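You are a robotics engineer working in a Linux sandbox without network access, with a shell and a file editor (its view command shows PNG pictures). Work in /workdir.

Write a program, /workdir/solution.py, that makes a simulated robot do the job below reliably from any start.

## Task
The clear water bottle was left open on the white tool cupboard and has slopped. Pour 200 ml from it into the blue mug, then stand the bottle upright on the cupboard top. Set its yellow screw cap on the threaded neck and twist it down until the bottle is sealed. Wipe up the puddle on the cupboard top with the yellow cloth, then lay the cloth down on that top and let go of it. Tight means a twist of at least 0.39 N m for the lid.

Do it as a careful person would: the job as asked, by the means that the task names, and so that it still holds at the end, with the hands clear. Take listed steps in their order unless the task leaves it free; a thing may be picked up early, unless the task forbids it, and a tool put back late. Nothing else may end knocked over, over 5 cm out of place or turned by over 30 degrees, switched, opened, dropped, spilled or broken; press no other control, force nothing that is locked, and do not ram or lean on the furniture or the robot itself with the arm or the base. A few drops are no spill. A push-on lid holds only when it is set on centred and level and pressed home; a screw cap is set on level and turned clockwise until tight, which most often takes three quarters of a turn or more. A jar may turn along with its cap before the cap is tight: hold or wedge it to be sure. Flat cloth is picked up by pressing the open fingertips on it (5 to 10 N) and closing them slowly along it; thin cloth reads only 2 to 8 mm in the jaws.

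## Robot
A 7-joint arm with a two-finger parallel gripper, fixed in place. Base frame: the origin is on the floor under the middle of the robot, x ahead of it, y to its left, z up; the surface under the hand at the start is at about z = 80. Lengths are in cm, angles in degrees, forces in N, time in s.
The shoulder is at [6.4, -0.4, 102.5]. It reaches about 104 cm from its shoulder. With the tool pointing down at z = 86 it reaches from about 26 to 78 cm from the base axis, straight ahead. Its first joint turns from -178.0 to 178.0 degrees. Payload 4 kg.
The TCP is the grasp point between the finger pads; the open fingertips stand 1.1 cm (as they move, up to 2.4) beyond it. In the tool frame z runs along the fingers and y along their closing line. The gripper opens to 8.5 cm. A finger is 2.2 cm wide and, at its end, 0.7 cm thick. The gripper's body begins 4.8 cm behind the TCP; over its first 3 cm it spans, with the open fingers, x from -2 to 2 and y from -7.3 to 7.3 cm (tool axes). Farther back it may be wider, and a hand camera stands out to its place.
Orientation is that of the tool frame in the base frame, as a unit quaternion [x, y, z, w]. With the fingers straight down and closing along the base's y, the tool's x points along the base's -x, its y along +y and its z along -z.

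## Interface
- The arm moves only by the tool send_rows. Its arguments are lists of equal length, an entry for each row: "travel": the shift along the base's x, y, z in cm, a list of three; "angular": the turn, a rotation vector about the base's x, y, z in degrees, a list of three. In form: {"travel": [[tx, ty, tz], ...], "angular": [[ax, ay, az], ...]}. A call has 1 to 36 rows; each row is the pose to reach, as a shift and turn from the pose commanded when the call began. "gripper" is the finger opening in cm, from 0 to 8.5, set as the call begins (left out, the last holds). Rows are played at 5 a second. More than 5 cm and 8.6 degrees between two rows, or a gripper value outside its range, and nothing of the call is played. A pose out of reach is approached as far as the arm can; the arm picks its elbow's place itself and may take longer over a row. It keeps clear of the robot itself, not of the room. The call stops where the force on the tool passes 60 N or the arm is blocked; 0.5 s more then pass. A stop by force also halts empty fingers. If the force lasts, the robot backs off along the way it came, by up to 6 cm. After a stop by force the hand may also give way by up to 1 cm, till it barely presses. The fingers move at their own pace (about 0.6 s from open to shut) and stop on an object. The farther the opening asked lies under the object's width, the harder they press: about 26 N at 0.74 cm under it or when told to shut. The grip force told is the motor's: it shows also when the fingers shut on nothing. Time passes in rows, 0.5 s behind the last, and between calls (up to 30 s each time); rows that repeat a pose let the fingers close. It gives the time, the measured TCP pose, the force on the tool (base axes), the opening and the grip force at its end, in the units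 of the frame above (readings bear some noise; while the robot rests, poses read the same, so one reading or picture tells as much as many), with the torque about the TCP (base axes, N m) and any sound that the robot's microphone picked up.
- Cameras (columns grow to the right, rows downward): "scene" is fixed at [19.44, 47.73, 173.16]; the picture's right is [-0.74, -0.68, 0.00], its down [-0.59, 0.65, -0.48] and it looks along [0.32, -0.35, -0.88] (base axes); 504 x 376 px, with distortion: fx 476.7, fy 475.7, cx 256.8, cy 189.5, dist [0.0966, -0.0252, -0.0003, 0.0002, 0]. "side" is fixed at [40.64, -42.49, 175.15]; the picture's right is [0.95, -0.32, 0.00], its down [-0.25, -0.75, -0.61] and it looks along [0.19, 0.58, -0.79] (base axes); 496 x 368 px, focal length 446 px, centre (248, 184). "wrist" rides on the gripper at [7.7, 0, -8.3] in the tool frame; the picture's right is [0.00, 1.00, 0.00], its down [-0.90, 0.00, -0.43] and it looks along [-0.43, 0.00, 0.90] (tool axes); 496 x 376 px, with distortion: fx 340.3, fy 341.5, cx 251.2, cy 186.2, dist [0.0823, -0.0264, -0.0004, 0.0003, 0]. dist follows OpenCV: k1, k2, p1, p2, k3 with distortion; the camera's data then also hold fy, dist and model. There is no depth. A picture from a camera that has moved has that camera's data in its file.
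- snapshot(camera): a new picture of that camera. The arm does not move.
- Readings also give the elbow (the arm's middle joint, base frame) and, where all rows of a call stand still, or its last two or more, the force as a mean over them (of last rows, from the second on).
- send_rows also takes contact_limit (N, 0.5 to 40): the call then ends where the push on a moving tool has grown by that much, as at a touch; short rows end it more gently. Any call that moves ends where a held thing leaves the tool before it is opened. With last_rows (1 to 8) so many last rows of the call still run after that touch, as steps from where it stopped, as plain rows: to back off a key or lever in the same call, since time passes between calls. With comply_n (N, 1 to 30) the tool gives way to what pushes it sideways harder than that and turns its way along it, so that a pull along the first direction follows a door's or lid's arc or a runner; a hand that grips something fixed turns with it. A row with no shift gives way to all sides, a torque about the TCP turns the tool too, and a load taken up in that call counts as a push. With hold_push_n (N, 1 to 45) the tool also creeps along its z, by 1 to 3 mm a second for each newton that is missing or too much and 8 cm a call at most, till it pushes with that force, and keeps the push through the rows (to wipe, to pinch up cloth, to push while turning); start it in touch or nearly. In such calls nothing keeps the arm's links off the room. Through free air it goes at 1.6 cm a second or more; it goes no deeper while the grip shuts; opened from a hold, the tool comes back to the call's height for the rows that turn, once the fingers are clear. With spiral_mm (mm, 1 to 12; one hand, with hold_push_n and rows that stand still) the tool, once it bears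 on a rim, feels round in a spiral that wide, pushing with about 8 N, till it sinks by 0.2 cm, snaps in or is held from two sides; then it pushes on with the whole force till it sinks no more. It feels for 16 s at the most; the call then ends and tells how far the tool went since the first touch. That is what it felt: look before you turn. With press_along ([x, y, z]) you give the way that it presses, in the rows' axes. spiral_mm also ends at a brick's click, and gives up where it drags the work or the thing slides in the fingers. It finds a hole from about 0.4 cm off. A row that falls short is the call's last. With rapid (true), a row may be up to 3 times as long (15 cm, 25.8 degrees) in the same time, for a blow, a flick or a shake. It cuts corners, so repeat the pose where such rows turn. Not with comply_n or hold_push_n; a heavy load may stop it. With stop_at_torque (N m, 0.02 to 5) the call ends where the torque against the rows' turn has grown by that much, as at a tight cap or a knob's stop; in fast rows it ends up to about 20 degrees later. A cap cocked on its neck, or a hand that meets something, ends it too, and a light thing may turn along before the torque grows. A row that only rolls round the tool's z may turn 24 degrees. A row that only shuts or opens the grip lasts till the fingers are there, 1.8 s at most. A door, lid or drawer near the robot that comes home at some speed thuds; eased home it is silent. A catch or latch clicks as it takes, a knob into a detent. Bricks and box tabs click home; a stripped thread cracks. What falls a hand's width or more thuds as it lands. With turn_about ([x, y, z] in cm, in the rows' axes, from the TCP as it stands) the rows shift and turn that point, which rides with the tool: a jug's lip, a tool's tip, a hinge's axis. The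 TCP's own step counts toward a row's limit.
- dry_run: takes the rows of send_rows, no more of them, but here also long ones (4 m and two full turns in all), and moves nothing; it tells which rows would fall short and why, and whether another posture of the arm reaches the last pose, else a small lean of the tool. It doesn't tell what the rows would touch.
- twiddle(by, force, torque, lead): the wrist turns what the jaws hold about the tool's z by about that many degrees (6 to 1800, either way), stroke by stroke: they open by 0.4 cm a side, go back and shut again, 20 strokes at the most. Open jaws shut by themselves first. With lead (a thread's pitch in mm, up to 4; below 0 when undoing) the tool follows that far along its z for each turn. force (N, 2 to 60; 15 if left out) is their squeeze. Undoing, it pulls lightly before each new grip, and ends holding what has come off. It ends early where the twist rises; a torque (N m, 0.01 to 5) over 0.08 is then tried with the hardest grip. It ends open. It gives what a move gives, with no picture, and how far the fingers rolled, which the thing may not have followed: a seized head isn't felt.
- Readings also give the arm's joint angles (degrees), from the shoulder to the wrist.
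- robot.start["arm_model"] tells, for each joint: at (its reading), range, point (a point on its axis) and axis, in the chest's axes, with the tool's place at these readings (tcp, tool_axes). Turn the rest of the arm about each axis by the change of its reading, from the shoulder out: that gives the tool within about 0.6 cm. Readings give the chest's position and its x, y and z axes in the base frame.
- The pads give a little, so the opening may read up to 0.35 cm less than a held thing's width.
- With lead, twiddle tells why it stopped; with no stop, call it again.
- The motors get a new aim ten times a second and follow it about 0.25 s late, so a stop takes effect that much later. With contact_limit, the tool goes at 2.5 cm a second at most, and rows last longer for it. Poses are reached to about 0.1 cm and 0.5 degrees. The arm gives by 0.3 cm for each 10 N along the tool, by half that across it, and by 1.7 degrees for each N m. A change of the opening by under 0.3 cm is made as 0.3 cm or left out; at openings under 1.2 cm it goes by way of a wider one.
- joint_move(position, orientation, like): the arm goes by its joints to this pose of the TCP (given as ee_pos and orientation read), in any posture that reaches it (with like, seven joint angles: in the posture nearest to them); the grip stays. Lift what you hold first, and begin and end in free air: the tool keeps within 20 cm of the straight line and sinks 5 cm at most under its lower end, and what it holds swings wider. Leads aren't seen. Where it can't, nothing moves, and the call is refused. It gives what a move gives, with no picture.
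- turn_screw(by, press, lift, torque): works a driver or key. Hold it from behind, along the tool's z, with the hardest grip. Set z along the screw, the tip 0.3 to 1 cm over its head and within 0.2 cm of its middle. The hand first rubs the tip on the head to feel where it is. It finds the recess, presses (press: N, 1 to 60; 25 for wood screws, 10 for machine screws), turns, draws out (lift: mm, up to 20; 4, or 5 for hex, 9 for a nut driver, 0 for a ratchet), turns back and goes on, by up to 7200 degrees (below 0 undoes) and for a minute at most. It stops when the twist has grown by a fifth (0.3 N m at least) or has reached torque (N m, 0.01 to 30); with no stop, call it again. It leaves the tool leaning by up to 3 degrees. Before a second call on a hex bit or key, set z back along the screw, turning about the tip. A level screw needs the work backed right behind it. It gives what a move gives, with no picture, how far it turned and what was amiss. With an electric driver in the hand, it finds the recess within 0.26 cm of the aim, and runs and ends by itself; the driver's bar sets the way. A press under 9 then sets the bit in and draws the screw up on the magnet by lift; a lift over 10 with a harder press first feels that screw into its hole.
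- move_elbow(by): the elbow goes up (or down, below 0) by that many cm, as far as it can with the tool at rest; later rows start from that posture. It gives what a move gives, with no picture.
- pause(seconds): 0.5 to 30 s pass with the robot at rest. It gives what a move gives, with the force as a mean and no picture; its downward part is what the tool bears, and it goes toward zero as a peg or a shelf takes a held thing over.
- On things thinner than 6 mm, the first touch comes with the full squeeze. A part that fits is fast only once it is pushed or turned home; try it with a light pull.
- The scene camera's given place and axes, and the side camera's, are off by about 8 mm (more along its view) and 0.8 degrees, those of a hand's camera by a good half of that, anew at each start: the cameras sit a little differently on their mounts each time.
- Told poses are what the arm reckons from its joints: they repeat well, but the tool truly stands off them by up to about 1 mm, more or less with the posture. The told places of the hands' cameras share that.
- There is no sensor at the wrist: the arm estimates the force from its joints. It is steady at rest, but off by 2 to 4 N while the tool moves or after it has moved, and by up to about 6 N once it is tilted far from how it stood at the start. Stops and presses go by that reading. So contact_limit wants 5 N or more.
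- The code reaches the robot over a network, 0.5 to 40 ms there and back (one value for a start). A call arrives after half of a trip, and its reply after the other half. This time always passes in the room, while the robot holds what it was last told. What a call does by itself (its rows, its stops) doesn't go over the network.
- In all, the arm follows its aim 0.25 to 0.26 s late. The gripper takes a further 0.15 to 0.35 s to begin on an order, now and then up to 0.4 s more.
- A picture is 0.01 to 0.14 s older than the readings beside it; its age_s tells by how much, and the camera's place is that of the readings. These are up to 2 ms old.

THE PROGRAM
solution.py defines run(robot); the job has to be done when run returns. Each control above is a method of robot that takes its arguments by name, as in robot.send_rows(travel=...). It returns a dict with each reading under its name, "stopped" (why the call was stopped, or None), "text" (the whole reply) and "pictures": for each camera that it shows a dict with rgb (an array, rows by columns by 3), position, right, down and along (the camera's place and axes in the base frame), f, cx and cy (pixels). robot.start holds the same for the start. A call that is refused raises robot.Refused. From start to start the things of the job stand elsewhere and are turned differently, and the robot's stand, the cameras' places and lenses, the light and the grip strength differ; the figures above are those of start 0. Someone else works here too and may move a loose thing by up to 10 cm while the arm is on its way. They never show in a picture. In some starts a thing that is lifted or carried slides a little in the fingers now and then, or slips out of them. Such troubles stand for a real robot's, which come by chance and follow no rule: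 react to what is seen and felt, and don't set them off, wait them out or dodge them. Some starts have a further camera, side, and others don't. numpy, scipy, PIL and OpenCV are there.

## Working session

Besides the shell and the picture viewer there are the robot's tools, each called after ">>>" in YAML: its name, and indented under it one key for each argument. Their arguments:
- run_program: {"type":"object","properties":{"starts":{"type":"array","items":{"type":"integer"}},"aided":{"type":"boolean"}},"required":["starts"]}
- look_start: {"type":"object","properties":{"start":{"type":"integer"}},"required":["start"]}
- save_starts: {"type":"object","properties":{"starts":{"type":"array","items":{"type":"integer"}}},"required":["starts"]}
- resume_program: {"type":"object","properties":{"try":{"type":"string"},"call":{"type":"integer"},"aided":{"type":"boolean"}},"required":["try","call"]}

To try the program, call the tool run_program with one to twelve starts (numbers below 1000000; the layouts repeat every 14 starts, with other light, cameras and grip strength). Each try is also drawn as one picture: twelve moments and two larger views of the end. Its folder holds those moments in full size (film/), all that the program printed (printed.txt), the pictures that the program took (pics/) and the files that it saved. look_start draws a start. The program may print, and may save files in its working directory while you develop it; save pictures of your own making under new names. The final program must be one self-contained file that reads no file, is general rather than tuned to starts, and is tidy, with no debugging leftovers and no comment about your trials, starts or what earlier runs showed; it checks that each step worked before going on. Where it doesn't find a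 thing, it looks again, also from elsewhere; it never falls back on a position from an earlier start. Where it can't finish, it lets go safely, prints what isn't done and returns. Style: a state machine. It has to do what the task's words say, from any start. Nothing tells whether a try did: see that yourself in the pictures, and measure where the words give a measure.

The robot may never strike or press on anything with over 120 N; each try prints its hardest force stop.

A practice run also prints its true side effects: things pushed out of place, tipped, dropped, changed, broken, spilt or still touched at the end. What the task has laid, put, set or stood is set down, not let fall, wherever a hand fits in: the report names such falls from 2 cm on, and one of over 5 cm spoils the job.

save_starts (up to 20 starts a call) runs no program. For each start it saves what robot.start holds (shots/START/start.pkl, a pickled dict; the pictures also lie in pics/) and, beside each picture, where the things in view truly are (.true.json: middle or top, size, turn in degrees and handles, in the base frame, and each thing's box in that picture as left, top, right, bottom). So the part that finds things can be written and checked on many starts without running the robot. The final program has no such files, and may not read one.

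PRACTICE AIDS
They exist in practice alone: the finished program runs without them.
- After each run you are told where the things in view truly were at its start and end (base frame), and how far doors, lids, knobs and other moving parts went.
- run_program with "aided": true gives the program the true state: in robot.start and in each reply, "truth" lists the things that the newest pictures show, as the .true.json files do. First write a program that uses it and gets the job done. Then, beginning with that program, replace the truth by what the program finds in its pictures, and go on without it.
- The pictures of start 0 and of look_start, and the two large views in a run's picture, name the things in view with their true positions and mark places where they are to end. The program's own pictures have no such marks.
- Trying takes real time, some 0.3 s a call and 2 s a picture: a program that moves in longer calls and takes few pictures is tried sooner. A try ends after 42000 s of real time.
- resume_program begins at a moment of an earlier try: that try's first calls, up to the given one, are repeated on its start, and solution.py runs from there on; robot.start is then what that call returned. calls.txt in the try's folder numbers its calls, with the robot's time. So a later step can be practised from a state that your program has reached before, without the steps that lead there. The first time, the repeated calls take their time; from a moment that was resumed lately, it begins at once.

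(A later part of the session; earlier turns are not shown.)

```bash
cd /workdir; for i in 4 5 6 7 8 9 10 11 12 13; do echo "--- exp$i"; cat dev/exp$i.py | cut -c1-190; done 2>/dev/null | head -150; cat dev/corner.py | cut -c1-190; ls runs
```

```text
--- exp4
from exp3 import *
def run(robot):
    a=Arm(robot); unload(a); unload(a)
    a.grip(4.2,3); a.go(np.r_[58.6,30.15,105.3],down(-130),astep=8); a.grip(1.4,4); rep(a,'over')
    a.go(a.p-2*Z,step=.15,contact_limit=6); rep(a,'touch')
    for f in (20,35,45):
        a.rows([(a.p,a.R)]*14,hold_push_n=f); rep(a,'push %d'%f)
        for j in range(4):
            turn(a,6,2); rep(a,'   turn')
    for i in range(3):
        a.rows([(a.p-Z*0.05*(55-a.F[2]),a.R)]*3); rep(a,'more')
    for j in range(4):
        turn(a,6,2); rep(a,'   turn')
--- exp5
from exp3 import *
def run(robot):
    a=Arm(robot); unload(a); unload(a); z=a.p[2]
    a.go(a.p+2*Z,step=.7); rep(a,'lifted')
    p=c.P(-21,-4,z+2-80); a.go(p,down(-100),step=1.5); rep(a,'over')
    a.go(a.p-2.5*Z,step=.15,contact_limit=6); rep(a,'touch')
    for f in (12,20,27):
        a.rows([(a.p,a.R)]*12,hold_push_n=f); rep(a,'push %d'%f)
        for j in range(5):
            turn(a,4,2); rep(a,'   turn')
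    unload(a); a.go(a.p+2*Z,step=.7); rep(a,'lifted'); a.snap('scene')
    a.go(c.P(-18,9,a.p[2]-80),step=1.5); a.snap('scene'); tr(a,'microfibre cloth')
--- exp6
from exp3 import *
def turn2(a,deg,step=1,**k):
    n=int(np.ceil(abs(deg)/step)); return a.rows([(a.p,rot(-Z,deg*i/n)@a.R) for i in range(1,n+1)],**k)
def brief(a,tag): print(tag,'t',a.t,'z',a.p[2],'F',a.F,'Tz',a.T[2],'w',a.w,'q7',a.q[6],(a.last['stopped'] or '')[:70])
def run(robot):
    a=Arm(robot); unload(a); unload(a)
    a.grip(4.2,3); a.go(np.r_[58.6,30.15,105.3],down(-150),astep=8); a.grip(0,5); rep(a,'over')
    for i in range(6): turn2(a,3,1.5); brief(a,'air')
    a.go(a.p-2*Z,step=.15,contact_limit=6); rep(a,'touch')
    a.rows([(a.p,a.R)]*20,hold_push_n=45); rep(a,'push')
    turn2(a,16,2); brief(a,'turn')
    for i in range(4): a.pause(0.5); brief(a,'  rest')
    rep(a,'')
    for thr in (0.25,0.3,0.35,0.4,0.45,0.5,0.3,0.35,0.4,0.45):
        turn2(a,-1.2,1.2); brief(a,'back'); r=turn2(a,10,1,stop_at_torque=thr); brief(a,'thr %.2f'%thr); a.pause(0.5); rep(a,'     ')
    print(r['text'])
--- exp7
from exp3 import *
def brief(a,tag): print(tag,'p',c.L(a.p),'F(uvz)',c.R.T@a.F,'T',c.R.T@a.T,'w',a.w,(a.last['stopped'] or '')[:50])
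def drag(a,n,d,f,tag):
    a.go(a.p+n*4,step=.25,contact_limit=6); brief(a,tag+' touch')
    for s in (1,-1,1,-1):
        a.rows([(a.p,a.R)]*5,hold_push_n=f,press_along=list(n))
        a.rows([(a.p+d*s*.3*i,a.R) for i in range(1,7)],hold_push_n=f,press_along=list(n)); brief(a,tag)
    a.snap(); tr(a,'water bottle')
    a.go(a.p-n*1.5,step=.5); brief(a,'off')
def run(robot):
    a=Arm(robot); a.say()
    a.go(c.P(-16,10,11.5),side(c,0,10),step=2); brief(a,'free')
    drag(a,-Z,c.u,12,'top')
    a.go(c.P(-16,15,12),step=2)
    drag(a,c.v,c.u,12,'wall')
    a.go(c.P(-16,9,18),step=2); a.go(c.P(-11,8,18),side(c,75,10),step=2,astep=5); a.say()
    drag(a,c.u,c.v,12,'cabinet')
    a.snap('scene')
--- exp8
from exp3 import *
def head(phi): return c.D(np.sin(np.radians(phi)),np.cos(np.radians(phi)))
def rep(a,tag):
    a.snap(); t=a.truth; l,b=t['lid'],t['water bottle']
    print(tag,'p',c.L(a.p),'F',c.R.T@a.F,'Tz',a.T[2],'w',a.w,a.last['grasp_force'],'| lid',c.L(l['centre']),'bottle',b['yaw'],c.L(b['centre']),b['tilt'],'rel',(b['yaw']-l['yaw']+66)%360,(a.l
def capgrip(foot,phi,pitch=45):
    R=side(c,phi,pitch); return foot+Z*20.55+R[:,0]*1.1-R[:,2]*0.3,R
def turn_about(p,R,o,Q): return o+Q@(p-o),Q@R
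def unload(a,ax=Z):
    for i in range(4):
        if a.F@ax<3: break
        a.rows([(a.p+ax*0.05*(a.F@ax),a.R)]*3)
def trial(a,spot,alpha,lean,N,phi=45,tw=36):
    p,R=capgrip(c.P(spot[0],spot[1],1),phi); a.go(p,R,step=1.5,astep=4)
    a.go(a.p-1.6*Z,step=.2,contact_limit=5); rep(a,'down')
    foot=c.P(*spot); d=head(lean); Q=rot(np.cross(Z,d),alpha); o=foot+2.5*d; p0,R0=a.p,a.R
    n=max(2,int(alpha/2)); a.rows([turn_about(p0,R0,o,rot(np.cross(Z,d),alpha*i/n)) for i in range(1,n+1)]); rep(a,'tilted')
    ax=Q@Z; ctr=o+Q@(foot-o)
    a.rows([(a.p,a.R)]*12,hold_push_n=N,press_along=list(-ax)); rep(a,'push')
    for j in range(tw//12):
        a.rows([turn_about(a.p,a.R,ctr,rot(-ax,2*i)) for i in range(1,7)],hold_push_n=N,press_along=list(-ax)); T=[a.T@ax]
        for i in range(3): a.pause(.5); T.append(a.T@ax)
        rep(a,'  twist %s'%np.round(T,2))
    unload(a,ax); p0,R0=a.p,a.R
    a.rows([turn_about(p0,R0,o,rot(np.cross(Z,d),-alpha*i/n)) for i in range(1,n+1)]); rep(a,'upright')
    a.go(a.p+Z-0.5*c.u,step=.5)
def run(robot):
    a=Arm(robot); unload(a)
    a.grip(4.6,3); a.go(a.p+5*Z)
    p,R=capgrip(np.r_[58.6,30.1,80],45); jgo(a,p-6*R[:,2],R); a.go(p,step=1.5); a.grip(0,5); rep(a,'grip'); a.go(a.p+Z,step=.5)
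    trial(a,(-8.3,8),8,-150,20)
    trial(a,(-8.3,8),20,-130,20)
    a.snap('scene')
--- exp9
from lib import *
def run(robot):
    a=Arm(robot); o=[]
    for w in (0,):
        a.grip(w,6); o.append((a.w,a.last['grasp_force']))
    print('GRIP',o)
--- exp10
from exp8 import *
def rep(a,tag):
    a.snap(); t=a.truth; l,b=t['lid'],t['water bottle']
    print(tag,'F',np.round(c.R.T@a.F,1),'Tz',a.T[2],'w',a.w,'| lid',l['yaw'],c.L(l['centre'])[:2],'bot',b['yaw'],c.L(b['centre'])[:2],b['tilt'],'rel',(b['yaw']-l['yaw']+66)%360,(a.last['stop
def run(robot):
    a=Arm(robot); unload(a)
    a.grip(4.6,3); a.go(a.p+5*Z)
    p,R=capgrip(np.r_[58.6,30.1,80],40); jgo(a,p-6*R[:,2],R); a.go(p,step=1.5); a.grip(0,5); a.go(a.p+Z,step=.5)
    p,R=capgrip(c.P(-8.1,8,0.6),40); a.go(p,R,step=1.5,astep=4); a.go(a.p-1.2*Z,step=.2,contact_limit=5); rep(a,'down')
    a.grip(4.4,3); a.go(a.p+3*Z); a.grip(2.3,4); rep(a,'over')
    K=np.array(a.truth['lid']['centre']); K[2]=101.7; p=K-2.35*R[:,2]+1.1*R[:,0]
    a.go(p+.5*Z,R); rep(a,'base'); a.go(p-.5*Z,step=.15,contact_limit=6); rep(a,'touch %.2f'%(a.p-p)[2])
    a.rows([(a.p,a.R)]*20,hold_push_n=45,press_along=[0,0,-1]); rep(a,'push')
    for j in range(7):
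        K=a.p+2.35*a.R[:,2]-1.1*a.R[:,0]; sh=c.u*(0.12 if j>1 else 0)
        a.rows([(lambda q:(q[0]+sh*min(1,i/2),q[1]))(turn_about(a.p,a.R,K,rot(-Z,1.5*i))) for i in range(1,6)],hold_push_n=45,press_along=[0,0,-1]); rep(a,' twist')
    T=[a.T[2]]
    for i in range(5): a.pause(1.5); T.append(a.T[2])
    print(T); unload(a); a.go(a.p+2*Z); rep(a,'off'); a.snap('scene')
--- exp11
from exp8 import *
def rep(a,tag):
    a.snap(); t=a.truth; l,b=t['lid'],t['water bottle']
    print(tag,'F',np.round(c.R.T@a.F,1),'Tt %.2f'%(-a.T@a.R[:,2]),'w',a.w,'| cap in tool',np.round(a.R.T@(l['centre']-a.p),1),'bot',np.round(c.L(b['centre']),1),b['tilt'],'rel',(b['yaw']-l['
def run(robot):
    a=Arm(robot); unload(a); unload(a)
    a.grip(4.4,3); turn(a,-70,20); a.go(np.r_[58.6,30.1,102.95],down(-145),astep=8); a.grip(0,5); rep(a,'grip')
    d=head(-135); o=np.r_[58.6,30.1,80]+2.5*d; n=np.cross(Z,d); p0,R0=a.p,a.R
    a.rows([turn_about(p0,R0,o,rot(n,2.5*i)) for i in range(1,17)]); rep(a,'tilted'); print(a.q); pt=a.p
    a.go(a.p-d*17,step=.5,contact_limit=12); rep(a,'slid %.1f'%np.linalg.norm(a.p-pt)); print(a.q)
    for N in (18,24):
        a.rows([(a.p,a.R)]*12,hold_push_n=N); rep(a,'push')
        for j in range(2):
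            a.rows([(a.p,rot(a.R[:,2],2*i)@a.R) for i in range(1,7)],hold_push_n=N); T=[-a.T@a.R[:,2]]
            for i in range(2): a.pause(2); T.append(-a.T@a.R[:,2])
            rep(a,'  twist %s'%np.round(T,2))
    a.snap('scene'); unload(a,-a.R[:,2]); a.go(pt,step=.7); rep(a,'back'); p0,R0=a.p,a.R
    a.rows([turn_about(p0,R0,o,rot(n,-2.5*i)) for i in range(1,17)]); rep(a,'upright'); a.grip(4.6,4); rep(a,'open')
--- exp12
from exp11 import *
def ang(a,name,al):
    y=np.radians(a.truth[name]['yaw']); h=np.array([np.cos(y),np.sin(y),0]); ax=unit(np.array(a.truth['lid']['centre'])-a.truth['water bottle']['centre'])
    x=h-Z*(h@ax)/ax[2]; x=a.R.T@x; return np.degrees(np.arctan2(x[1],x[0]))
def run(robot):
    a=Arm(robot); unload(a); unload(a)
from lib import *
t=np.linspace(0,2*np.pi,360)
S=np.vstack([np.c_[r*np.cos(t),r*np.sin(t),0*t+z] for r,z in((2.5,0),(3.05,.9),(3.05,13.7))])
def solve(al,lean,mt,mw):
    d=np.array([np.sin(np.radians(lean)),np.cos(np.radians(lean)),0]); Q=rot(np.cross(Z,d),al); ax=Q@Z; P=S@Q.T; cap=ax*21
    W=[]
    for n,mu in((Z,mt),(np.array([-1,0,0.]),mw),(np.array([0,-1,0.]),mw)):
        p=P[np.argmin(P@n)]; v=np.cross(-ax,p); v-=n*(v@n); f=n-mu*unit(v); W.append(np.r_[f,np.cross(p-cap,f)])
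    W=np.array(W).T; A=np.vstack([ax@W[:3],Q[:,0]@W[3:],Q[:,1]@W[3:]]); N=np.linalg.solve(A,[1,0,0])
    return N,ax@W[3:]@N
for mt,mw in((.3,.3),(.3,.55),(.38,.38)):
    print(mt,mw)
    for al in (10,20,30,40,50):
        print(al,*['%d: %s %.2f |'%(l,*solve(al,l,mt,mw)) for l in(-170,-155,-135,-115)])
from scipy.optimize import least_squares
def single(al,lean,mt,mw):
    d=np.array([np.sin(np.radians(lean)),np.cos(np.radians(lean)),0]); Q=rot(np.cross(Z,d),al); ax=Q@Z; P=S@Q.T; cap=ax*21
    ns=[Z,np.array([-1,0,0.])]; ps=[P[np.argmin(P@n)] for n in ns]
    def f(x,full=False):
        w=-ax+x[2]*Q[:,0]+x[3]*Q[:,1]; v0=x[4]*ax; F=np.zeros(3); M=np.zeros(3); r=[]
        for n,mu,p,N in zip(ns,(mt,mw),ps,x[:2]):
            v=v0+np.cross(w,p-cap); r.append(v@n); v=v-n*(v@n); g=N*(n-mu*v/np.sqrt(v@v+1e-3)); F+=g; M+=np.cross(p-cap,g)
        return (M@ax,np.cross(w,-cap)[1]) if full else r+[F@ax-1,M@Q[:,0],M@Q[:,1]]
    s=least_squares(f,[1,.3,0,0,0]); return f(s.x,True)+(s.cost,)
print('single wall: T/N (cm), drift along v (cm/rad)')
for mt,mw in((.3,.55),(.36,.36)):
    for al in (8,12,16,20,25):
        print(al,*['%d: %.2f %.1f %.0e|'%(l,*single(al,l,mt,mw)) for l in(-175,-160,-145,-130,-115)])
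002_start0
003_start0
004_start0
005_start0
006_start0
007_start0
008_start0
009_start0
010_start0
011_start0
012_start0
013_start0
014_start0
015_start0
016_start0
017_start0
017_start1
017_start14
017_start2
017_start28
017_start3
017_start4
017_start5
017_start6
017_start7
017_start8
017_start9
018_start0
019_start0
020_start0
021_start0
022_start14
022_start3
022_start4
022_start7
023_start0
024_start0
025_start0
026_start0
027_start0
027_start1
027_start2
027_start3
028_start0
028_start1
028_start2
028_start4
028_start5
028_start6
028_start7
028_start8
029_start0
030_start0
031_start0
031_start1
031_start2
032_start0
```

```bash
cd /workdir; grep -l twiddle dev/*.py; grep -l twiddle runs/*/calls.txt; for r in 018 019 020 021; do echo "== $r"; cut -c1-200 runs/${r}_start0/printed.txt | head -40; done; cat runs/017*/printed.txt | tr '\n' ' '
```

```text
== 018
j t 125.9 p [ 54.89  29.79 105.81] F [2.  0.9 0. ] T [0.12 0.33 0.15] w 4.56 0.0 q [ 44.9  15.8  -1.  103.2  52.5  36.1 -77.6] None 
STOPPED stopped in row 4: the force on the tool changed by as much as was asked; the commanded pose now lies on the row's line, as far along as the tool got
down F [-0.8  0.7 -3.7] Tz 0.13 w 3.12 | lid -110.0 [-8.63  8.06] bot 67.0 [-8.7   8.13] 1 rel 243.0 stopped in row 4: the force on the tool changed by as much a 
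over F [-2.4  1.9 -0.5] Tz -0.34 w 2.33 | lid -110.0 [-8.77  8.34] bot 67.0 [-8.77  8.34] 0 rel 243.0  
base F [-0.1  1.6 -2.3] Tz -0.01 w 2.33 | lid -110.0 [-8.77  8.34] bot 67.0 [-8.77  8.34] 0 rel 243.0  
STOPPED stopped in row 7: the force on the tool changed by as much as was asked; the commanded pose now lies on the row's line, as far along as the tool got
touch 0.00 F [-0.1  1.6 -0.6] Tz -0.04 w 2.33 | lid -109.0 [-8.77  8.34] bot 67.0 [-8.77  8.34] 0 rel 242.0 stopped in row 7: the force on the tool changed by as much a 
push F [ 0.3 -2.6 37.7] Tz -0.06 w 2.23 | lid -110.0 [-8.7   8.98] bot 67.0 [-8.77  8.63] 2 rel 243.0  
 twist F [ 0.9 -3.3 45.1] Tz 0.25 w 2.23 | lid -117.0 [-8.84  8.98] bot 62.0 [-8.84  8.7 ] 2 rel 245.0  
 twist F [ 0.5 -4.3 47.3] Tz 0.28 w 2.23 | lid -124.0 [-8.91  9.05] bot 55.0 [-9.05  8.77] 2 rel 245.0  
 twist F [-3.4 -2.8 45.1] Tz 0.13 w 2.23 | lid -132.0 [-8.98  9.12] bot 48.0 [-9.12  8.98] 2 rel 246.0  
 twist F [-3.  -0.8 46.1] Tz 0.24 w 2.23 | lid -139.0 [-8.84  9.26] bot 41.0 [-9.12  9.12] 2 rel 246.0  
 twist F [-3.9  0.1 45.6] Tz 0.25 w 2.23 | lid -146.0 [-8.63  9.33] bot 34.0 [-9.05  9.33] 2 rel 246.0  
 twist F [-4.   1.4 45.1] Tz 0.22 w 2.23 | lid -154.0 [-8.41  9.4 ] bot 26.0 [-8.91  9.48] 3 rel 246.0  
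 twist F [-3.1  0.6 47.7] Tz 0.38 w 2.23 | lid -161.0 [-8.13  9.4 ] bot 19.0 [-8.7   9.69] 3 rel 246.0  
[np.float64(0.38), np.float64(0.36), np.float64(0.34), np.float64(0.31), np.float64(0.28), np.float64(0.28)]
off F [-1.6  0.8 -3. ] Tz 0.07 w 2.35 | lid -162.0 [-9.19  9.9 ] bot 18.0 [-9.19  9.9 ] 0 rel 246.0  
== 019
grip F [ 0.8  0.1 -0.4] Tt -0.05 w 3.17 | cap in tool [-0.   0.1  1.9] bot [-18.    9.2  10.7] 0 rel 242.0  
tilted F [-1.   1.1  2.9] Tt 0.02 w 3.17 | cap in tool [ 0.1 -0.   1.9] bot [-23.2   3.8   9.9] 40 rel 244.0  
[ 26.9  20.  -42.3 114.2  67.5  54.9  80.4]
STOPPED stopped in row 32: the force on the tool changed by as much as was asked; the commanded pose now lies on the row's line, as far along as the tool got
slid 15.0 F [-0.6 -0.3  0.8] Tt 0.03 w 3.17 | cap in tool [0.  0.1 1.9] bot [-12.6  14.1  10. ] 39 rel 243.0 stopped in row 32: the force on the tool 
[ 18.1  30.7 -37.6  96.5  69.   50.7  98.8]
push F [-6.5 -9.1 11.8] Tt 0.09 w 3.17 | cap in tool [0.1 0.1 1.9] bot [-12.6  14.4  10. ] 38 rel 242.0  
  twist [0.5  0.44 0.39] F [-7.4 -6.4 15.2] Tt 0.39 w 3.17 | cap in tool [ 0.  -0.   1.8] bot [-12.6  14.4  10.1] 38 rel 250.0  
  twist [0.18 0.13 0.13] F [-6.2 -7.8 13.7] Tt 0.13 w 3.17 | cap in tool [ 0.  -0.   1.8] bot [-12.5  14.4  10.1] 38 rel 253.0  
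push F [ -8.7 -11.5  18.5] Tt 0.07 w 3.17 | cap in tool [0.1 0.  1.8] bot [-12.6  14.4  10.1] 37 rel 252.0  
  twist [0.42 0.34 0.3 ] F [-9.1 -8.  18.4] Tt 0.30 w 3.24 | cap in tool [-0.1 -0.   1.7] bot [-12.6  14.6  10.1] 37 rel 254.0  
  twist [0.39 0.31 0.27] F [-8.2 -8.2 19.5] Tt 0.27 w 3.19 | cap in tool [-0.3  0.   1.6] bot [-12.4  14.6  10.1] 36 rel 254.0  
back F [1.4 3.1 0.9] Tt -0.07 w 3.19 | cap in tool [-0.3 -0.   1.6] bot [-22.5   2.8   9.9] 39 rel 253.0  
upright F [-0.8  2.8 -1.3] Tt -0.06 w 3.19 | cap in tool [-0.3  0.1  1.5] bot [-17.1   8.2  11. ] 4 rel 254.0  
open F [-0.4  1.7 -1. ] Tt -0.03 w 4.63 | cap in tool [-0.6 -0.6  1.7] bot [-16.8   6.9  10.9] 7 rel 254.0  
== 020
grip F [ 0.8  0.1 -0.4] Tt -0.05 w 3.17 | cap in tool [-0.   0.1  1.9] bot [-18.    9.2  10.7] 0 rel 242.0  
STOPPED stopped in row 33: the force on the tool changed by as much as was asked; the commanded pose now lies on the row's line, as far along as the tool got
push F [-6.7 -8.5 12.6] Tt 0.07 w 3.17 | cap in tool [0.1 0.  1.9] bot [-12.5  14.4  10.1] 37 rel 243.0  
1.2 T 0.20 N 16.2 w 3.17
2.8 T 0.25 N 18.2 w 3.17 lid -2 bot 0 [ 0.  -0.   1.9]
4.4 T 0.28 N 18.3 w 3.17
5.8 T 0.29 N 19.0 w 3.17 lid -5 bot -1 [ 0.  -0.   1.8]
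7.4 T 0.33 N 17.5 w 3.17
8.9 T 0.31 N 17.1 w 3.17 lid -7 bot -2 [ 0.  -0.   1.8]
10.5 T 0.36 N 18.4 w 3.17
12.4 T 0.34 N 17.5 w 3.17 lid -10 bot -4 [0.1 0.  1.8]
13.8 T 0.43 N 16.9 w 3.17
15.3 T 0.36 N 18.1 w 3.17 lid -13 bot -5 [0.  0.  1.9]
17.2 T 0.35 N 17.9 w 3.17
18.4 T 0.34 N 18.6 w 3.17 lid -16 bot -7 [-0.  -0.   1.9]
20.3 T 0.20 N 17.9 w 3.17
21.8 T 0.19 N 19.0 w 3.17 lid -19 bot -10 [0.  0.  1.8]
23.5 T 0.17 N 18.4 w 3.17
25.4 T 0.12 N 16.2 w 3.17 lid -22 bot -13 [0.  0.  1.9]
26.8 T 0.25 N 19.0 w 3.17
27.8 T 0.30 N 17.9 w 3.17 lid -24 bot -15 [0.  0.  1.9]
29.4 T 0.36 N 17.5 w 3.17
31.1 T 0.32 N 15.8 w 3.17 lid -28 bot -17 [0.  0.  1.9]
32.8 T 0.30 N 18.5 w 3.17
34.4 T 0.31 N 17.2 w 3.17 lid -31 bot -20 [ 0.1 -0.   1.8]
36.2 T 0.35 N 15.8 w 3.17
37.9 T 0.32 N 20.0 w 3.17 lid -34 bot -23 [ 0.1 -0.   1.8]
[0.28 0.25 0.23 0.22 0.21 0.18 0.19 0.16]
upright F [-0.4 -0.4 -2.7] Tt 0.08 w 3.17 | cap in tool [-0.   0.1  1.8] bot [-17.7   8.8  10.9] 3 rel 253.0  
open F [ 0.9  1.4 -2.1] Tt -0.03 w 4.56 | cap in tool [-0.3 -0.9  6. ] bot [-17.4   8.3  10.6] 0 rel 253.0  
== 021
j t 125.7 p [ 54.9   29.76 105.78] F [1.6 0.8 0. ] T [0.11 0.32 0.13] w 4.56 0.0 q [ 44.7  15.8  -1.1 103.2  52.6  36.  -77.6] None 
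STOPPED stopped in row 4: the force on the tool changed by as much as was asked; the commanded pose now lies on the row's line, as far along as the tool got
down F [-2.8 -0.1 -1.5] Tz -0.04 w 3.12 | lid -110.0 [-0.9  0.  -0. ] bot 67.0 [-8.6  8.3] 1 rel 243.0 stopped in row 4: the force on 
over F [-1.9  2.  -0.9] Tz -0.17 w 2.47 | lid -109.0 [-3.3 -0.2  2.5] bot 67.0 [-8.7  8.3] 0 rel 242.0  
STOPPED stopped in row 7: the force on the tool changed by as much as was asked; the commanded pose now lies on the row's line, as far along as the tool got
tilt F [-0.8 -0.1 11.8] Tz 0.13 w 2.52 | lid -110.0 [-1.6  0.   2.8] bot 67.0 [-8.9  8.4] 12 rel 243.0  
push F [-1.  -1.3 40.9] Tz -0.04 w 2.16 | lid -111.0 [-1.6 -0.2  2.8] bot 67.0 [-8.7  8.4] 9 rel 244.0  
 twist F [ 0.6 -3.8 47.8] Tz 0.46 w 2.45 | lid -118.0 [-1.6 -0.2  2.7] bot 64.0 [-8.5  8.3] 9 rel 248.0  
 twist F [-1.1 -2.4 48. ] Tz 0.07 w 2.45 | lid -124.0 [-1.6 -0.3  2.7] bot 58.0 [-8.6  8.1] 10 rel 248.0  
 twist F [-4.4 -2.8 46.6] Tz 0.15 w 2.57 | lid -129.0 [-1.6 -0.8  2.6] bot 53.0 [-8.4  8. ] 11 rel 248.0  
 twist F [-1.8 -1.8 42.6] Tz 0.36 w 2.81 | lid -134.0 [-1.6 -0.9  2.6] bot 48.0 [-8.4  7.9] 11 rel 248.0  
 twist F [0.6 0.1 5.1] Tz 0.24 w 2.57 | lid -140.0 [-1.7 -1.1  2.6] bot 42.0 [-8.4  7.6] 11 rel 248.0 stopped in row 5: the held thi 
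 twist F [-1.   0.7 38.6] Tz 0.34 w 2.76 | lid -140.0 [-1.6 -1.2  2.5] bot 42.0 [-8.2  7.6] 10 rel 248.0  
[0.34 0.28 0.26 0.29 0.24 0.26]
untilt F [-1.1  0.6 13.4] Tz 0.08 w 2.57 | lid -140.0 [-1.6 -1.2  2.6] bot 43.0 [-8.3  7.5] 8 rel 249.0  
off F [-0.4 -0.1 -1.5] Tz 0.15 w 2.52 | lid -140.0 [-2.8  1.9  4.2] bot 42.0 [-8.1  7.6] 0 rel 248.0  
GRIP [(0.0, 14.9)] GRIP [(0.0, 26.8)] GRIP [(0.0, 25.0)] GRIP [(0.0, 25.4)] GRIP [(0.0, 24.2)] GRIP [(0.0, 34.7)] GRIP [(0.0, 21.6)] GRIP [(0.0, 25.3)] GRIP [(0.0, 28.3)] GRIP [(0.0, 21.5)] GRIP [(0.0, 33.4)] GRIP [(0.0, 28.8)] 
```

```bash
cd /workdir/dev; python3 corner.py 2>&1 | head -22 | cut -c1-200; cd ..; for r in 010 011 012 013 014 015; do echo "== $r"; cut -c1-170 runs/${r}_start0/printed.txt | grep -v STOPPED | head -24; done
```

```text
0.3 0.3
10 -170: [0.99 0.29 0.09] 1.09 | -155: [0.99 0.31 0.01] 1.04 | -135: [ 0.99  0.29 -0.09] 0.93 | -115: [ 0.99  0.24 -0.18] 0.80 |
20 -170: [0.95 0.25 0.28] 1.18 | -155: [0.95 0.32 0.2 ] 1.19 | -135: [0.95 0.38 0.08] 1.12 | -115: [ 0.95  0.38 -0.05] 1.01 |
30 -170: [0.87 0.21 0.46] 1.26 | -155: [0.87 0.33 0.39] 1.30 | -135: [0.87 0.45 0.25] 1.29 | -115: [0.86 0.52 0.09] 1.20 |
40 -170: [0.78 0.16 0.61] 1.19 | -155: [0.78 0.33 0.53] 1.28 | -135: [0.76 0.51 0.41] 1.39 | -115: [0.76 0.61 0.22] 1.23 |
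50 -170: [0.66 0.1  0.75] 1.13 | -155: [0.67 0.32 0.68] 1.30 | -135: [0.65 0.55 0.52] 1.29 | -115: [0.61 0.71 0.35] 1.30 |
0.3 0.55
10 -170: [0.98 0.24 0.14] 1.37 | -155: [0.98 0.27 0.07] 1.31 | -135: [ 0.98  0.28 -0.02] 1.17 | -115: [ 0.98  0.25 -0.12] 0.97 |
20 -170: [0.95 0.17 0.3 ] 1.49 | -155: [0.95 0.25 0.24] 1.53 | -135: [0.94 0.32 0.14] 1.48 | -115: [0.94 0.35 0.03] 1.35 |
30 -170: [0.88 0.1  0.46] 1.58 | -155: [0.89 0.22 0.41] 1.71 | -135: [0.88 0.36 0.31] 1.78 | -115: [0.88 0.45 0.18] 1.71 |
40 -170: [0.82 0.03 0.58] 1.46 | -155: [0.83 0.2  0.54] 1.69 | -135: [0.79 0.4  0.46] 2.01 | -115: [0.79 0.52 0.32] 1.85 |
50 -170: [ 0.74 -0.05  0.71] 1.43 | -155: [0.75 0.18 0.67] 1.78 | -135: [0.71 0.44 0.57] 1.91 | -115: [0.66 0.61 0.45] 2.09 |
0.38 0.38
10 -170: [0.98 0.35 0.13] 1.48 | -155: [0.98 0.37 0.03] 1.40 | -135: [ 0.98  0.36 -0.1 ] 1.24 | -115: [ 0.98  0.31 -0.21] 1.04 |
20 -170: [0.94 0.3  0.3 ] 1.57 | -155: [0.94 0.37 0.21] 1.57 | -135: [0.93 0.43 0.07] 1.46 | -115: [ 0.93  0.43 -0.07] 1.30 |
30 -170: [0.86 0.23 0.48] 1.63 | -155: [0.86 0.36 0.39] 1.68 | -135: [0.86 0.48 0.25] 1.66 | -115: [0.85 0.54 0.08] 1.53 |
40 -170: [0.78 0.17 0.61] 1.52 | -155: [0.78 0.34 0.53] 1.64 | -135: [0.75 0.53 0.41] 1.77 | -115: [0.75 0.62 0.22] 1.56 |
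50 -170: [0.66 0.09 0.74] 1.43 | -155: [0.67 0.32 0.67] 1.65 | -135: [0.64 0.56 0.52] 1.64 | -115: [0.61 0.71 0.35] 1.65 |
single wall: T/N (cm), drift along v (cm/rad)
8 -175: 1.10 1.3 5e-27| -160: 1.17 0.7 6e-29| -145: 1.20 -0.1 1e-29| -130: 1.19 -0.8 2e-30| -115: 1.12 -1.6 3e-21|
12 -175: 0.91 2.2 7e-31| -160: 1.05 1.6 1e-29| -145: 1.15 0.7 2e-21| -130: 1.21 -0.2 5e-31| -115: 1.23 -1.2 3e-30|
16 -175: 0.66 2.7 2e-29| -160: 0.80 2.6 2e-30| -145: 0.97 2.3 2e-29| -130: 1.17 1.1 1e-29| -115: 1.27 -0.6 4e-31|
== 010
turn z 103.23 F [0.31 0.17 7.83] Tz 0.05 w 3.12 q7 47.6 | lid 75.0 [100.6, 101.9] bottle 68.0 [58.5, 30.2, 90.7] 0 rel 59.0  
   unload 103.24 2.77
open at 103.06
turn z 103.13 F [0.85 0.86 8.49] Tz 0.1 w 3.12 q7 37.2 | lid -35.0 [100.5, 101.8] bottle 67.0 [58.6, 30.1, 90.6] 0 rel 168.0  
   unload 103.13 3.55
   unload 103.13 2.69
open at 103.08
push 15 z 103.1 F [-0.12 -0.68 14.42] Tz -0.08 w 3.17 q7 139.3 | lid -35.0 [100.5, 101.8] bottle 67.0 [58.6, 30.1, 90.6] 0 rel 168.0  
   turn z 103.07 F [-0.05 -0.2  14.3 ] Tz -0.02 w 3.17 q7 115.9 | lid -60.0 [100.4, 101.7] bottle 67.0 [58.6, 30.1, 90.6] 0 rel 193.0  
   turn z 103.04 F [ 0.01  2.06 14.87] Tz 0.02 w 3.17 q7 92.5 | lid -85.0 [100.4, 101.7] bottle 67.0 [58.6, 30.1, 90.7] 0 rel 218.0  
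   turn z 103.01 F [-0.31  0.88 15.39] Tz -0.09 w 3.17 q7 69.3 | lid -110.0 [100.4, 101.7] bottle 67.0 [58.6, 30.1, 90.6] 0 rel 243.0  
push 25 z 103.0 F [-1.32 -0.19 24.19] Tz -0.1 w 3.17 q7 69.1 | lid -110.0 [100.4, 101.7] bottle 67.0 [58.6, 30.1, 90.6] 0 rel 243.0  
   turn z 102.99 F [-0.31 -0.68 24.44] Tz 0.07 w 3.17 q7 61.9 | lid -118.0 [100.4, 101.7] bottle 64.0 [58.6, 30.2, 90.6] 0 rel 248.0  
   turn z 102.99 F [ 1.14  0.71 24.96] Tz 0.1 w 3.17 q7 54.4 | lid -126.0 [100.4, 101.7] bottle 56.0 [58.6, 30.2, 90.6] 0 rel 248.0  
   turn z 102.98 F [ 0.86 -1.62 24.29] Tz 0.18 w 3.17 q7 46.8 | lid -134.0 [100.4, 101.7] bottle 48.0 [58.6, 30.2, 90.6] 0 rel 248.0  
push 35 z 102.96 F [-0.34 -2.62 33.86] Tz 0.08 w 3.17 q7 46.3 | lid -134.0 [100.4, 101.7] bottle 47.0 [58.6, 30.2, 90.6] 0 rel 247.0  
   turn z 102.9 F [-0.76 -0.11 35.7 ] Tz 0.23 w 3.17 q7 39.3 | lid -141.0 [100.4, 101.7] bottle 42.0 [58.6, 30.3, 90.6] 0 rel 249.0  
   turn z 102.83 F [-0.83  0.38 34.25] Tz 0.25 w 3.17 q7 31.9 | lid -148.0 [100.4, 101.7] bottle 36.0 [58.7, 30.3, 90.6] 0 rel 250.0  
   turn z 102.78 F [ 0.39  1.66 34.62] Tz 0.28 w 3.17 q7 24.6 | lid -155.0 [100.4, 101.7] bottle 29.0 [58.7, 30.3, 90.6] 0 rel 250.0  
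push 45 z 100.24 F [-0.43 -0.39 38.01] Tz 0.13 w 3.07 q7 23.9 | lid -155.0 [100.4, 101.7] bottle 29.0 [58.7, 30.3, 90.6] 0 rel 250.0  
   turn z 99.92 F [-3.52 -0.97 41.98] Tz 0.09 w 3.29 q7 16.2 | lid -157.0 [100.4, 101.7] bottle 27.0 [58.7, 30.4, 90.6] 0 rel 250.0  
   turn z 99.54 F [-1.72 -0.99 42.06] Tz 0.04 w 3.48 q7 8.7 | lid -157.0 [100.4, 101.7] bottle 27.0 [58.7, 30.4, 90.6] 0 rel 250.0  
   turn z 99.16 F [-0.12 -0.12 40.8 ] Tz 0.37 w 3.67 q7 1.9 | lid -159.0 [100.4, 101.7] bottle 25.0 [58.7, 30.4, 90.6] 0 rel 250.0  
   turn z 98.81 F [-1.52  0.48 42.82] Tz 0.36 w 3.89 q7 -5.2 | lid -166.0 [100.4, 101.7] bottle 18.0 [58.8, 30.5, 90.6] 0 rel 250.0  
== 011
   unload 103.03 5.27
   unload 103.03 1.35
Traceback (most recent call last):
  File "/workdir/dev/exp4.py", line 4, in run
    a.grip(4.2,3); a.go(np.r_[58.6,30.15,105.3],down(-130),astep=15); a.grip(1.4,4); rep(a,'over')
                   ~~~~^^^^^^^^^^^^^^^^^^^^^^^^^^^^^^^^^^^^^^^^^^^^^
  File "/workdir/dev/lib.py", line 32, in go
    r=s.rows(ps[:36],**k)
  File "/workdir/dev/lib.py", line 26, in rows
    return s.take(s.r.send_rows(travel=[list(map(float,p-p0)) for p,R in poses],angular=[list(map(float,rotvec(R@R0.T))) for p,R in poses],**k))
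                  ~~~~~~~~~~~~~^^^^^^^^^^^^^^^^^^^^^^^^^^^^^^^^^^^^^^^^^^^^^^^^^^^^^^^^^^^^^^^^^^^^^^^^^^^^^^^^^^^^^^^^^^^^^^^^^^^^^^^^^^^^^^^^
Refused: row 1 steps farther than a row can; nothing moved
== 012
   unload 103.02 5.29
   unload 103.02 2.07
over z 105.25 F [ 0.7   0.91 -0.43] Tz -0.08 w 1.37 q7 132.1 | lid -110.0 [100.4, 101.7] bottle 66.0 [58.6, 30.1, 90.6] 0 rel 242.0  
touch z 104.11 F [ 0.3 -0.1  0.2] Tz -0.02 w 1.37 q7 131.3 | lid -110.0 [100.4, 101.7] bottle 66.0 [58.6, 30.1, 90.6] 0 rel 242.0 stopped in row 13: the force on the tool
push 20 z 104.07 F [-0.47 -1.57 17.68] Tz -0.04 w 1.39 q7 130.9 | lid -110.0 [100.4, 101.7] bottle 66.0 [58.6, 30.1, 90.6] 0 rel 242.0  
   turn z 104.05 F [-1.95  0.96 20.68] Tz 0.12 w 1.39 q7 125.5 | lid -116.0 [100.4, 101.7] bottle 64.0 [58.5, 30.2, 90.6] 0 rel 246.0  
   turn z 104.06 F [-0.01 -0.36 21.37] Tz 0.25 w 1.39 q7 120.0 | lid -122.0 [100.4, 101.7] bottle 58.0 [58.6, 30.3, 90.6] 0 rel 246.0  
   turn z 104.06 F [ 0.68  0.51 19.52] Tz 0.19 w 1.39 q7 114.6 | lid -128.0 [100.4, 101.7] bottle 53.0 [58.6, 30.2, 90.6] 0 rel 247.0  
   turn z 104.07 F [-0.97 -1.58 21.62] Tz 0.23 w 1.37 q7 108.6 | lid -134.0 [100.4, 101.7] bottle 47.0 [58.6, 30.2, 90.6] 0 rel 247.0  
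push 35 z 104.05 F [-1.62 -3.82 33.39] Tz 0.15 w 1.49 q7 108.4 | lid -134.0 [100.4, 101.7] bottle 46.0 [58.6, 30.2, 90.7] 0 rel 246.0  
   turn z 104.04 F [-2.23 -1.   35.51] Tz 0.29 w 1.49 q7 103.2 | lid -139.0 [100.4, 101.7] bottle 43.0 [58.6, 30.3, 90.6] 0 rel 248.0  
   turn z 104.04 F [-2.21 -0.78 33.16] Tz 0.11 w 1.32 q7 97.3 | lid -145.0 [100.4, 101.7] bottle 39.0 [58.6, 30.4, 90.6] 0 rel 250.0  
   turn z 104.06 F [ 2.34 -0.78 35.99] Tz 0.28 w 1.15 q7 91.9 | lid -150.0 [100.4, 101.7] bottle 34.0 [58.7, 30.4, 90.6] 0 rel 250.0  
   turn z 104.06 F [-0.13  0.6  33.95] Tz 0.27 w 1.13 q7 86.5 | lid -156.0 [100.4, 101.7] bottle 28.0 [58.7, 30.4, 90.6] 0 rel 250.0  
push 45 z 104.05 F [-1.02  0.24 44.02] Tz 0.3 w 1.13 q7 86.1 | lid -156.0 [100.4, 101.7] bottle 28.0 [58.7, 30.4, 90.6] 0 rel 250.0  
   turn z 104.04 F [-0.32  0.65 45.67] Tz 0.33 w 1.08 q7 80.8 | lid -162.0 [100.4, 101.7] bottle 25.0 [58.7, 30.4, 90.6] 0 rel 253.0  
   turn z 104.04 F [ 0.29 -0.06 45.46] Tz 0.3 w 1.08 q7 75.1 | lid -167.0 [100.4, 101.7] bottle 19.0 [58.8, 30.5, 90.6] 0 rel 252.0  
   turn z 104.04 F [ 1.7   0.92 42.86] Tz 0.27 w 1.15 q7 69.5 | lid -173.0 [100.4, 101.7] bottle 13.0 [58.8, 30.4, 90.6] 0 rel 252.0  
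   turn z 104.03 F [ 0.69 -1.61 44.84] Tz 0.29 w 1.15 q7 63.9 | lid -179.0 [100.4, 101.7] bottle 8.0 [58.9, 30.4, 90.6] 0 rel 253.0  
more z 104.02 F [-1.02 -2.72 50.96] Tz 0.27 w 1.2 q7 63.8 | lid -179.0 [100.4, 101.7] bottle 8.0 [58.9, 30.4, 90.6] 0 rel 253.0  
more z 104.01 F [-1.59 -3.04 53.63] Tz 0.21 w 1.2 q7 63.6 | lid -179.0 [100.3, 101.7] bottle 8.0 [58.9, 30.4, 90.6] 0 rel 253.0  
more z 104.01 F [-1.78 -3.16 54.88] Tz 0.18 w 1.25 q7 63.6 | lid -179.0 [100.3, 101.7] bottle 8.0 [58.9, 30.4, 90.6] 0 rel 253.0  
   turn z 104.12 F [-2.   -1.51 51.78] Tz 0.05 w 0.43 q7 57.9 | lid 175.0 [100.4, 101.7] bottle 3.0 [59.0, 30.5, 90.7] 1 rel 254.0 stopped in row 5: the arm was blocked; 
   turn z 104.19 F [ 1.1 -0.5 -0.2] Tz 0.04 w 1.37 q7 57.3 | lid 175.0 [100.4, 101.7] bottle 3.0 [58.8, 30.5, 90.7] 0 rel 254.0 stopped in row 1: the held thing left the 
== 013
   unload 103.02 5.29
   unload 103.02 2.07
lifted z 104.89 F [ 0.2 -0.6 -2.9] Tz -0.02 w 3.17 q7 70.1 | lid -110.0 [102.3, 103.6] bottle 67.0 [58.5, 30.1, 92.5] 0 rel 243.0  
over z 105.03 F [ 2.6 -0.3 -2.8] Tz 0.01 w 3.17 q7 98.6 | lid -75.0 [102.4, 103.7] bottle 101.0 [47.2, 23.0, 92.7] 0 rel 242.0  
touch z 103.4 F [ 3.3 -1.3 -1.4] Tz 0.12 w 3.17 q7 98.1 | lid -75.0 [100.8, 102.1] bottle 101.0 [47.1, 23.0, 91.0] 0 rel 242.0 stopped in row 15: the force on the tool ch
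push 12 z 103.31 F [ 0.44 -0.34  9.74] Tz 0.11 w 3.17 q7 97.9 | lid -75.0 [100.6, 102.0] bottle 101.0 [47.1, 23.1, 90.9] 0 rel 242.0  
   turn z 103.3 F [1.41 1.27 9.52] Tz 0.13 w 3.17 q7 94.7 | lid -79.0 [100.6, 102.0] bottle 98.0 [47.1, 23.0, 90.9] 0 rel 243.0  
   turn z 103.29 F [-1.15  0.01  9.79] Tz 0.13 w 3.17 q7 90.9 | lid -83.0 [100.6, 101.9] bottle 93.0 [47.2, 23.1, 90.9] 0 rel 242.0  
   turn z 103.3 F [-0.3   1.03  6.66] Tz 0.07 w 3.17 q7 87.7 | lid -87.0 [100.6, 102.0] bottle 89.0 [47.2, 23.1, 90.9] 0 rel 242.0  
   turn z 103.28 F [1.02 0.43 6.59] Tz 0.04 w 3.17 q7 84.0 | lid -91.0 [100.6, 101.9] bottle 86.0 [47.2, 23.1, 90.9] 0 rel 243.0  
   turn z 103.28 F [1.73 0.   8.06] Tz -0.02 w 3.17 q7 80.3 | lid -95.0 [100.6, 101.9] bottle 81.0 [47.2, 23.1, 90.9] 0 rel 242.0  
push 20 z 103.22 F [ 0.32 -0.29 16.6 ] Tz 0.14 w 3.17 q7 80.2 | lid -95.0 [100.6, 101.9] bottle 82.0 [47.3, 23.1, 90.9] 0 rel 243.0  
   turn z 103.24 F [ 2.32 -0.89 19.02] Tz 0.08 w 3.17 q7 76.8 | lid -99.0 [100.6, 101.9] bottle 78.0 [47.3, 23.2, 90.9] 0 rel 243.0  
   turn z 103.25 F [ 1.53  0.26 20.11] Tz 0.07 w 3.17 q7 73.5 | lid -103.0 [100.6, 101.9] bottle 74.0 [47.3, 23.2, 90.9] 0 rel 243.0  
   turn z 103.24 F [-0.22  0.61 18.49] Tz 0.09 w 3.17 q7 69.6 | lid -107.0 [100.6, 101.9] bottle 70.0 [47.3, 23.2, 90.9] 0 rel 243.0  
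   turn z 103.24 F [-0.39  1.07 19.65] Tz 0.12 w 3.17 q7 66.5 | lid -111.0 [100.6, 101.9] bottle 66.0 [47.3, 23.2, 90.9] 0 rel 243.0  
   turn z 103.23 F [-0.92  0.37 19.71] Tz 0.17 w 3.17 q7 62.4 | lid -115.0 [100.6, 101.9] bottle 62.0 [47.3, 23.2, 90.9] 0 rel 243.0  
push 27 z 103.2 F [-0.89  0.89 24.58] Tz 0.09 w 3.17 q7 62.4 | lid -115.0 [100.6, 101.9] bottle 63.0 [47.4, 23.2, 90.9] 0 rel 244.0  
   turn z 103.2 F [-0.48  1.29 24.66] Tz 0.12 w 3.17 q7 59.3 | lid -119.0 [100.6, 101.9] bottle 59.0 [47.4, 23.2, 90.9] 0 rel 244.0  
   turn z 103.23 F [ 0.81  1.37 23.04] Tz 0.13 w 3.17 q7 55.6 | lid -123.0 [100.6, 101.9] bottle 55.0 [47.4, 23.2, 90.9] 0 rel 244.0  
   turn z 103.2 F [ 0.66  1.06 25.06] Tz 0.1 w 3.17 q7 52.0 | lid -127.0 [100.6, 101.9] bottle 51.0 [47.4, 23.2, 90.9] 0 rel 244.0  
   turn z 103.21 F [ 1.17  1.15 22.76] Tz 0.09 w 3.17 q7 48.4 | lid -131.0 [100.6, 101.9] bottle 47.0 [47.4, 23.2, 90.9] 0 rel 244.0  
   turn z 103.2 F [ 0.34 -1.15 24.47] Tz 0.1 w 3.17 q7 44.7 | lid -135.0 [100.6, 101.9] bottle 43.0 [47.4, 23.2, 90.9] 0 rel 244.0  
   unload 103.27 3.9
== 014
   unload 103.02 5.29
   unload 103.02 2.07
over z 105.31 F [-0.46  0.03 -1.9 ] Tz -0.1 w 0.0 q7 151.3 | lid -110.0 [100.4, 101.7] bottle 66.0 [58.6, 30.1, 90.6] 0 rel 242.0  
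air t 122.2 z 105.28 F [ 2.4 -0.3 -1.5] Tz -0.04 w 0.0 q7 148.5 
air t 123.2 z 105.27 F [-0.4 -1.2 -2.9] Tz -0.1 w 0.0 q7 145.5 
air t 124.1 z 105.28 F [1.2 0.7 0.1] Tz -0.05 w 0.0 q7 142.8 
air t 125.0 z 105.27 F [0.1 1.4 0.3] Tz 0.02 w 0.0 q7 140.0 
air t 126.0 z 105.26 F [1.4 0.5 1.5] Tz 0.02 w 0.0 q7 137.1 
air t 126.9 z 105.26 F [-0.4 -0.1 -0.4] Tz 0.07 w 0.0 q7 134.2 
touch z 104.1 F [0.4 1.7 1.1] Tz 0.13 w 0.0 q7 133.6 | lid -110.0 [100.4, 101.7] bottle 66.0 [58.6, 30.1, 90.7] 0 rel 242.0 stopped in row 13: the force on the tool chang
push z 104.02 F [-1.87 -3.54 38.59] Tz 0.13 w 0.0 q7 132.7 | lid -110.0 [100.4, 101.7] bottle 66.0 [58.6, 30.1, 90.7] 0 rel 242.0  
turn t 137.0 z 104.0 F [-3.5  0.7 44.7] Tz 0.22 w 0.0 q7 118.1 
  rest t 138.1 z 104.0 F [-3.23  0.08 45.59] Tz 0.14 w 0.0 q7 118.0 
  rest t 139.1 z 104.0 F [-3.24  0.16 45.58] Tz 0.1 w 0.0 q7 117.9 
  rest t 140.1 z 104.0 F [-3.24  0.23 45.6 ] Tz 0.06 w 0.0 q7 117.9 
  rest t 141.2 z 104.0 F [-3.25  0.29 45.56] Tz 0.05 w 0.0 q7 117.9 
 z 104.0 F [-3.25  0.29 45.56] Tz 0.05 w 0.0 q7 117.9 | lid -126.0 [100.4, 101.7] bottle 57.0 [58.4, 30.4, 90.7] 0 rel 249.0  
back t 142.0 z 104.0 F [-4.   0.6 46. ] Tz -0.23 w 0.0 q7 118.5 
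thr 0.25 t 143.1 z 104.09 F [-0.5  0.1  5.3] Tz -0.05 w 0.0 q7 117.6 stopped in row 4: the torque grew by the amount asked; the commanded p
      z 104.09 F [-0.59  0.21  5.24] Tz -0.02 w 0.0 q7 117.6 | lid -126.0 [100.4, 101.7] bottle 57.0 [58.5, 30.5, 90.7] 0 rel 249.0  
back t 144.9 z 104.09 F [-0.2 -0.3  1.9] Tz -0.02 w 0.0 q7 118.8 
thr 0.30 t 147.5 z 104.09 F [0.4 1.8 2.7] Tz 0.03 w 0.0 q7 109.6 
      z 104.09 F [0.44 1.78 2.64] Tz 0.03 w 0.0 q7 109.5 | lid -131.0 [100.4, 101.7] bottle 53.0 [58.5, 30.6, 90.7] 0 rel 250.0  
back t 149.3 z 104.09 F [-0.1  1.1  2.7] Tz -0.05 w 0.0 q7 110.7 
== 015
 t 41.3 p [57.28 37.01 91.52] F [ 4.6 -0.6 -3.8] T [ 0.53 -0.14  0.59] w 5.81 13.4 q [ 22.   52.7  -7.  127.2  17.7 -78.    5.4] None 
free p [-16.04   9.98  11.44] F(uvz) [ 2.83  2.12 -2.2 ] T [0.06 0.26 0.46] w 5.81 
top touch p [-16.     9.99   9.58] F(uvz) [-0.64  3.18  1.1 ] T [-0.07  0.18  0.02] w 5.81 stopped in row 10: the force on the tool changed b
top p [-14.61  10.17   9.55] F(uvz) [-3.61  1.34  9.2 ] T [0.11 0.3  0.13] w 5.81 
top p [-15.58  10.15   9.55] F(uvz) [ 6.43  2.47 10.2 ] T [0.58 0.11 0.4 ] w 5.83 
top p [-14.6  10.2   9.5] F(uvz) [-6.08  3.11 10.1 ] T [ 0.28  0.33 -0.15] w 5.81 
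top p [-15.59  10.09   9.49] F(uvz) [ 7.78  0.14 12.3 ] T [0.26 0.21 0.56] w 5.81 
     water bottle {'centre': [61.0, 29.3, 90.7], 'yaw': 68.0, 'tilt': 1, 'foot_top_z': [80.0, 101.4]}
off p [-16.02  10.03  10.01] F(uvz) [ 1.13  2.4  -5.2 ] T [0.6  0.19 0.14] w 5.76 
wall touch p [-16.02  18.08  11.88] F(uvz) [ 1.2   1.63 -5.1 ] T [0.45 0.11 0.24] w 5.81 stopped in row 15: the force on the tool changed b
wall p [-14.46  19.2   11.83] F(uvz) [-1.41 -6.08 -3.9 ] T [0.22 0.26 0.3 ] w 5.71 
wall p [-14.86  19.38  11.79] F(uvz) [10.32 -9.48 -2.4 ] T [0.36 0.25 0.29] w 5.93 
wall p [-14.52  19.31  11.8 ] F(uvz) [ -4.88 -14.35   0.  ] T [0.08 0.18 0.14] w 5.76 
wall p [-14.88  19.38  11.78] F(uvz) [  9.62 -10.89  -1.5 ] T [0.25 0.24 0.35] w 5.88 
     water bottle {'centre': [67.2, 34.4, 92.8], 'yaw': 60.0, 'tilt': 0, 'foot_top_z': [82.1, 103.4]}
off p [-15.97  18.56  11.97] F(uvz) [ 1.84  2.4  -2.5 ] T [0.12 0.25 0.34] w 5.69 
 t 84.6 p [62.62 24.49 97.99] F [-0.4  0.5 -2.4] T [-0.05  0.09  0.21] w 5.69 11.4 q [ 47.2  50.7  -8.7  95.7 -85.8 -83.2  34.8] None 
cabinet touch p [-8.    7.97 17.95] F(uvz) [-2.33 -0.35 -4.  ] T [-0.04 -0.16  0.14] w 5.69 stopped in row 16: the force on the tool changed b
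cabinet p [-7.93  9.66 18.  ] F(uvz) [-12.52  -5.73  -4.7 ] T [ 0.06 -0.3  -0.37] w 5.71 
cabinet p [-7.77  8.44 18.02] F(uvz) [-8.2   7.64 -3.2 ] T [-0.08  0.16 -0.13] w 5.93 
cabinet p [-7.93  9.66 17.98] F(uvz) [-10.54  -6.72  -2.4 ] T [ 0.04 -0.19 -0.28] w 5.71 
cabinet p [-7.73  8.38 17.97] F(uvz) [-9.83  6.15 -3.6 ] T [-0.11 -0.11 -0.11] w 5.95 
     water bottle {'centre': [64.3, 22.9, 99.0], 'yaw': -17.0, 'tilt': 0, 'foot_top_z': [88.4, 109.7]}
off p [-8.39  8.07 18.  ] F(uvz) [ 0.92  0.07 -2.3 ] T [-0.02  0.16  0.25] w 5.64 
```

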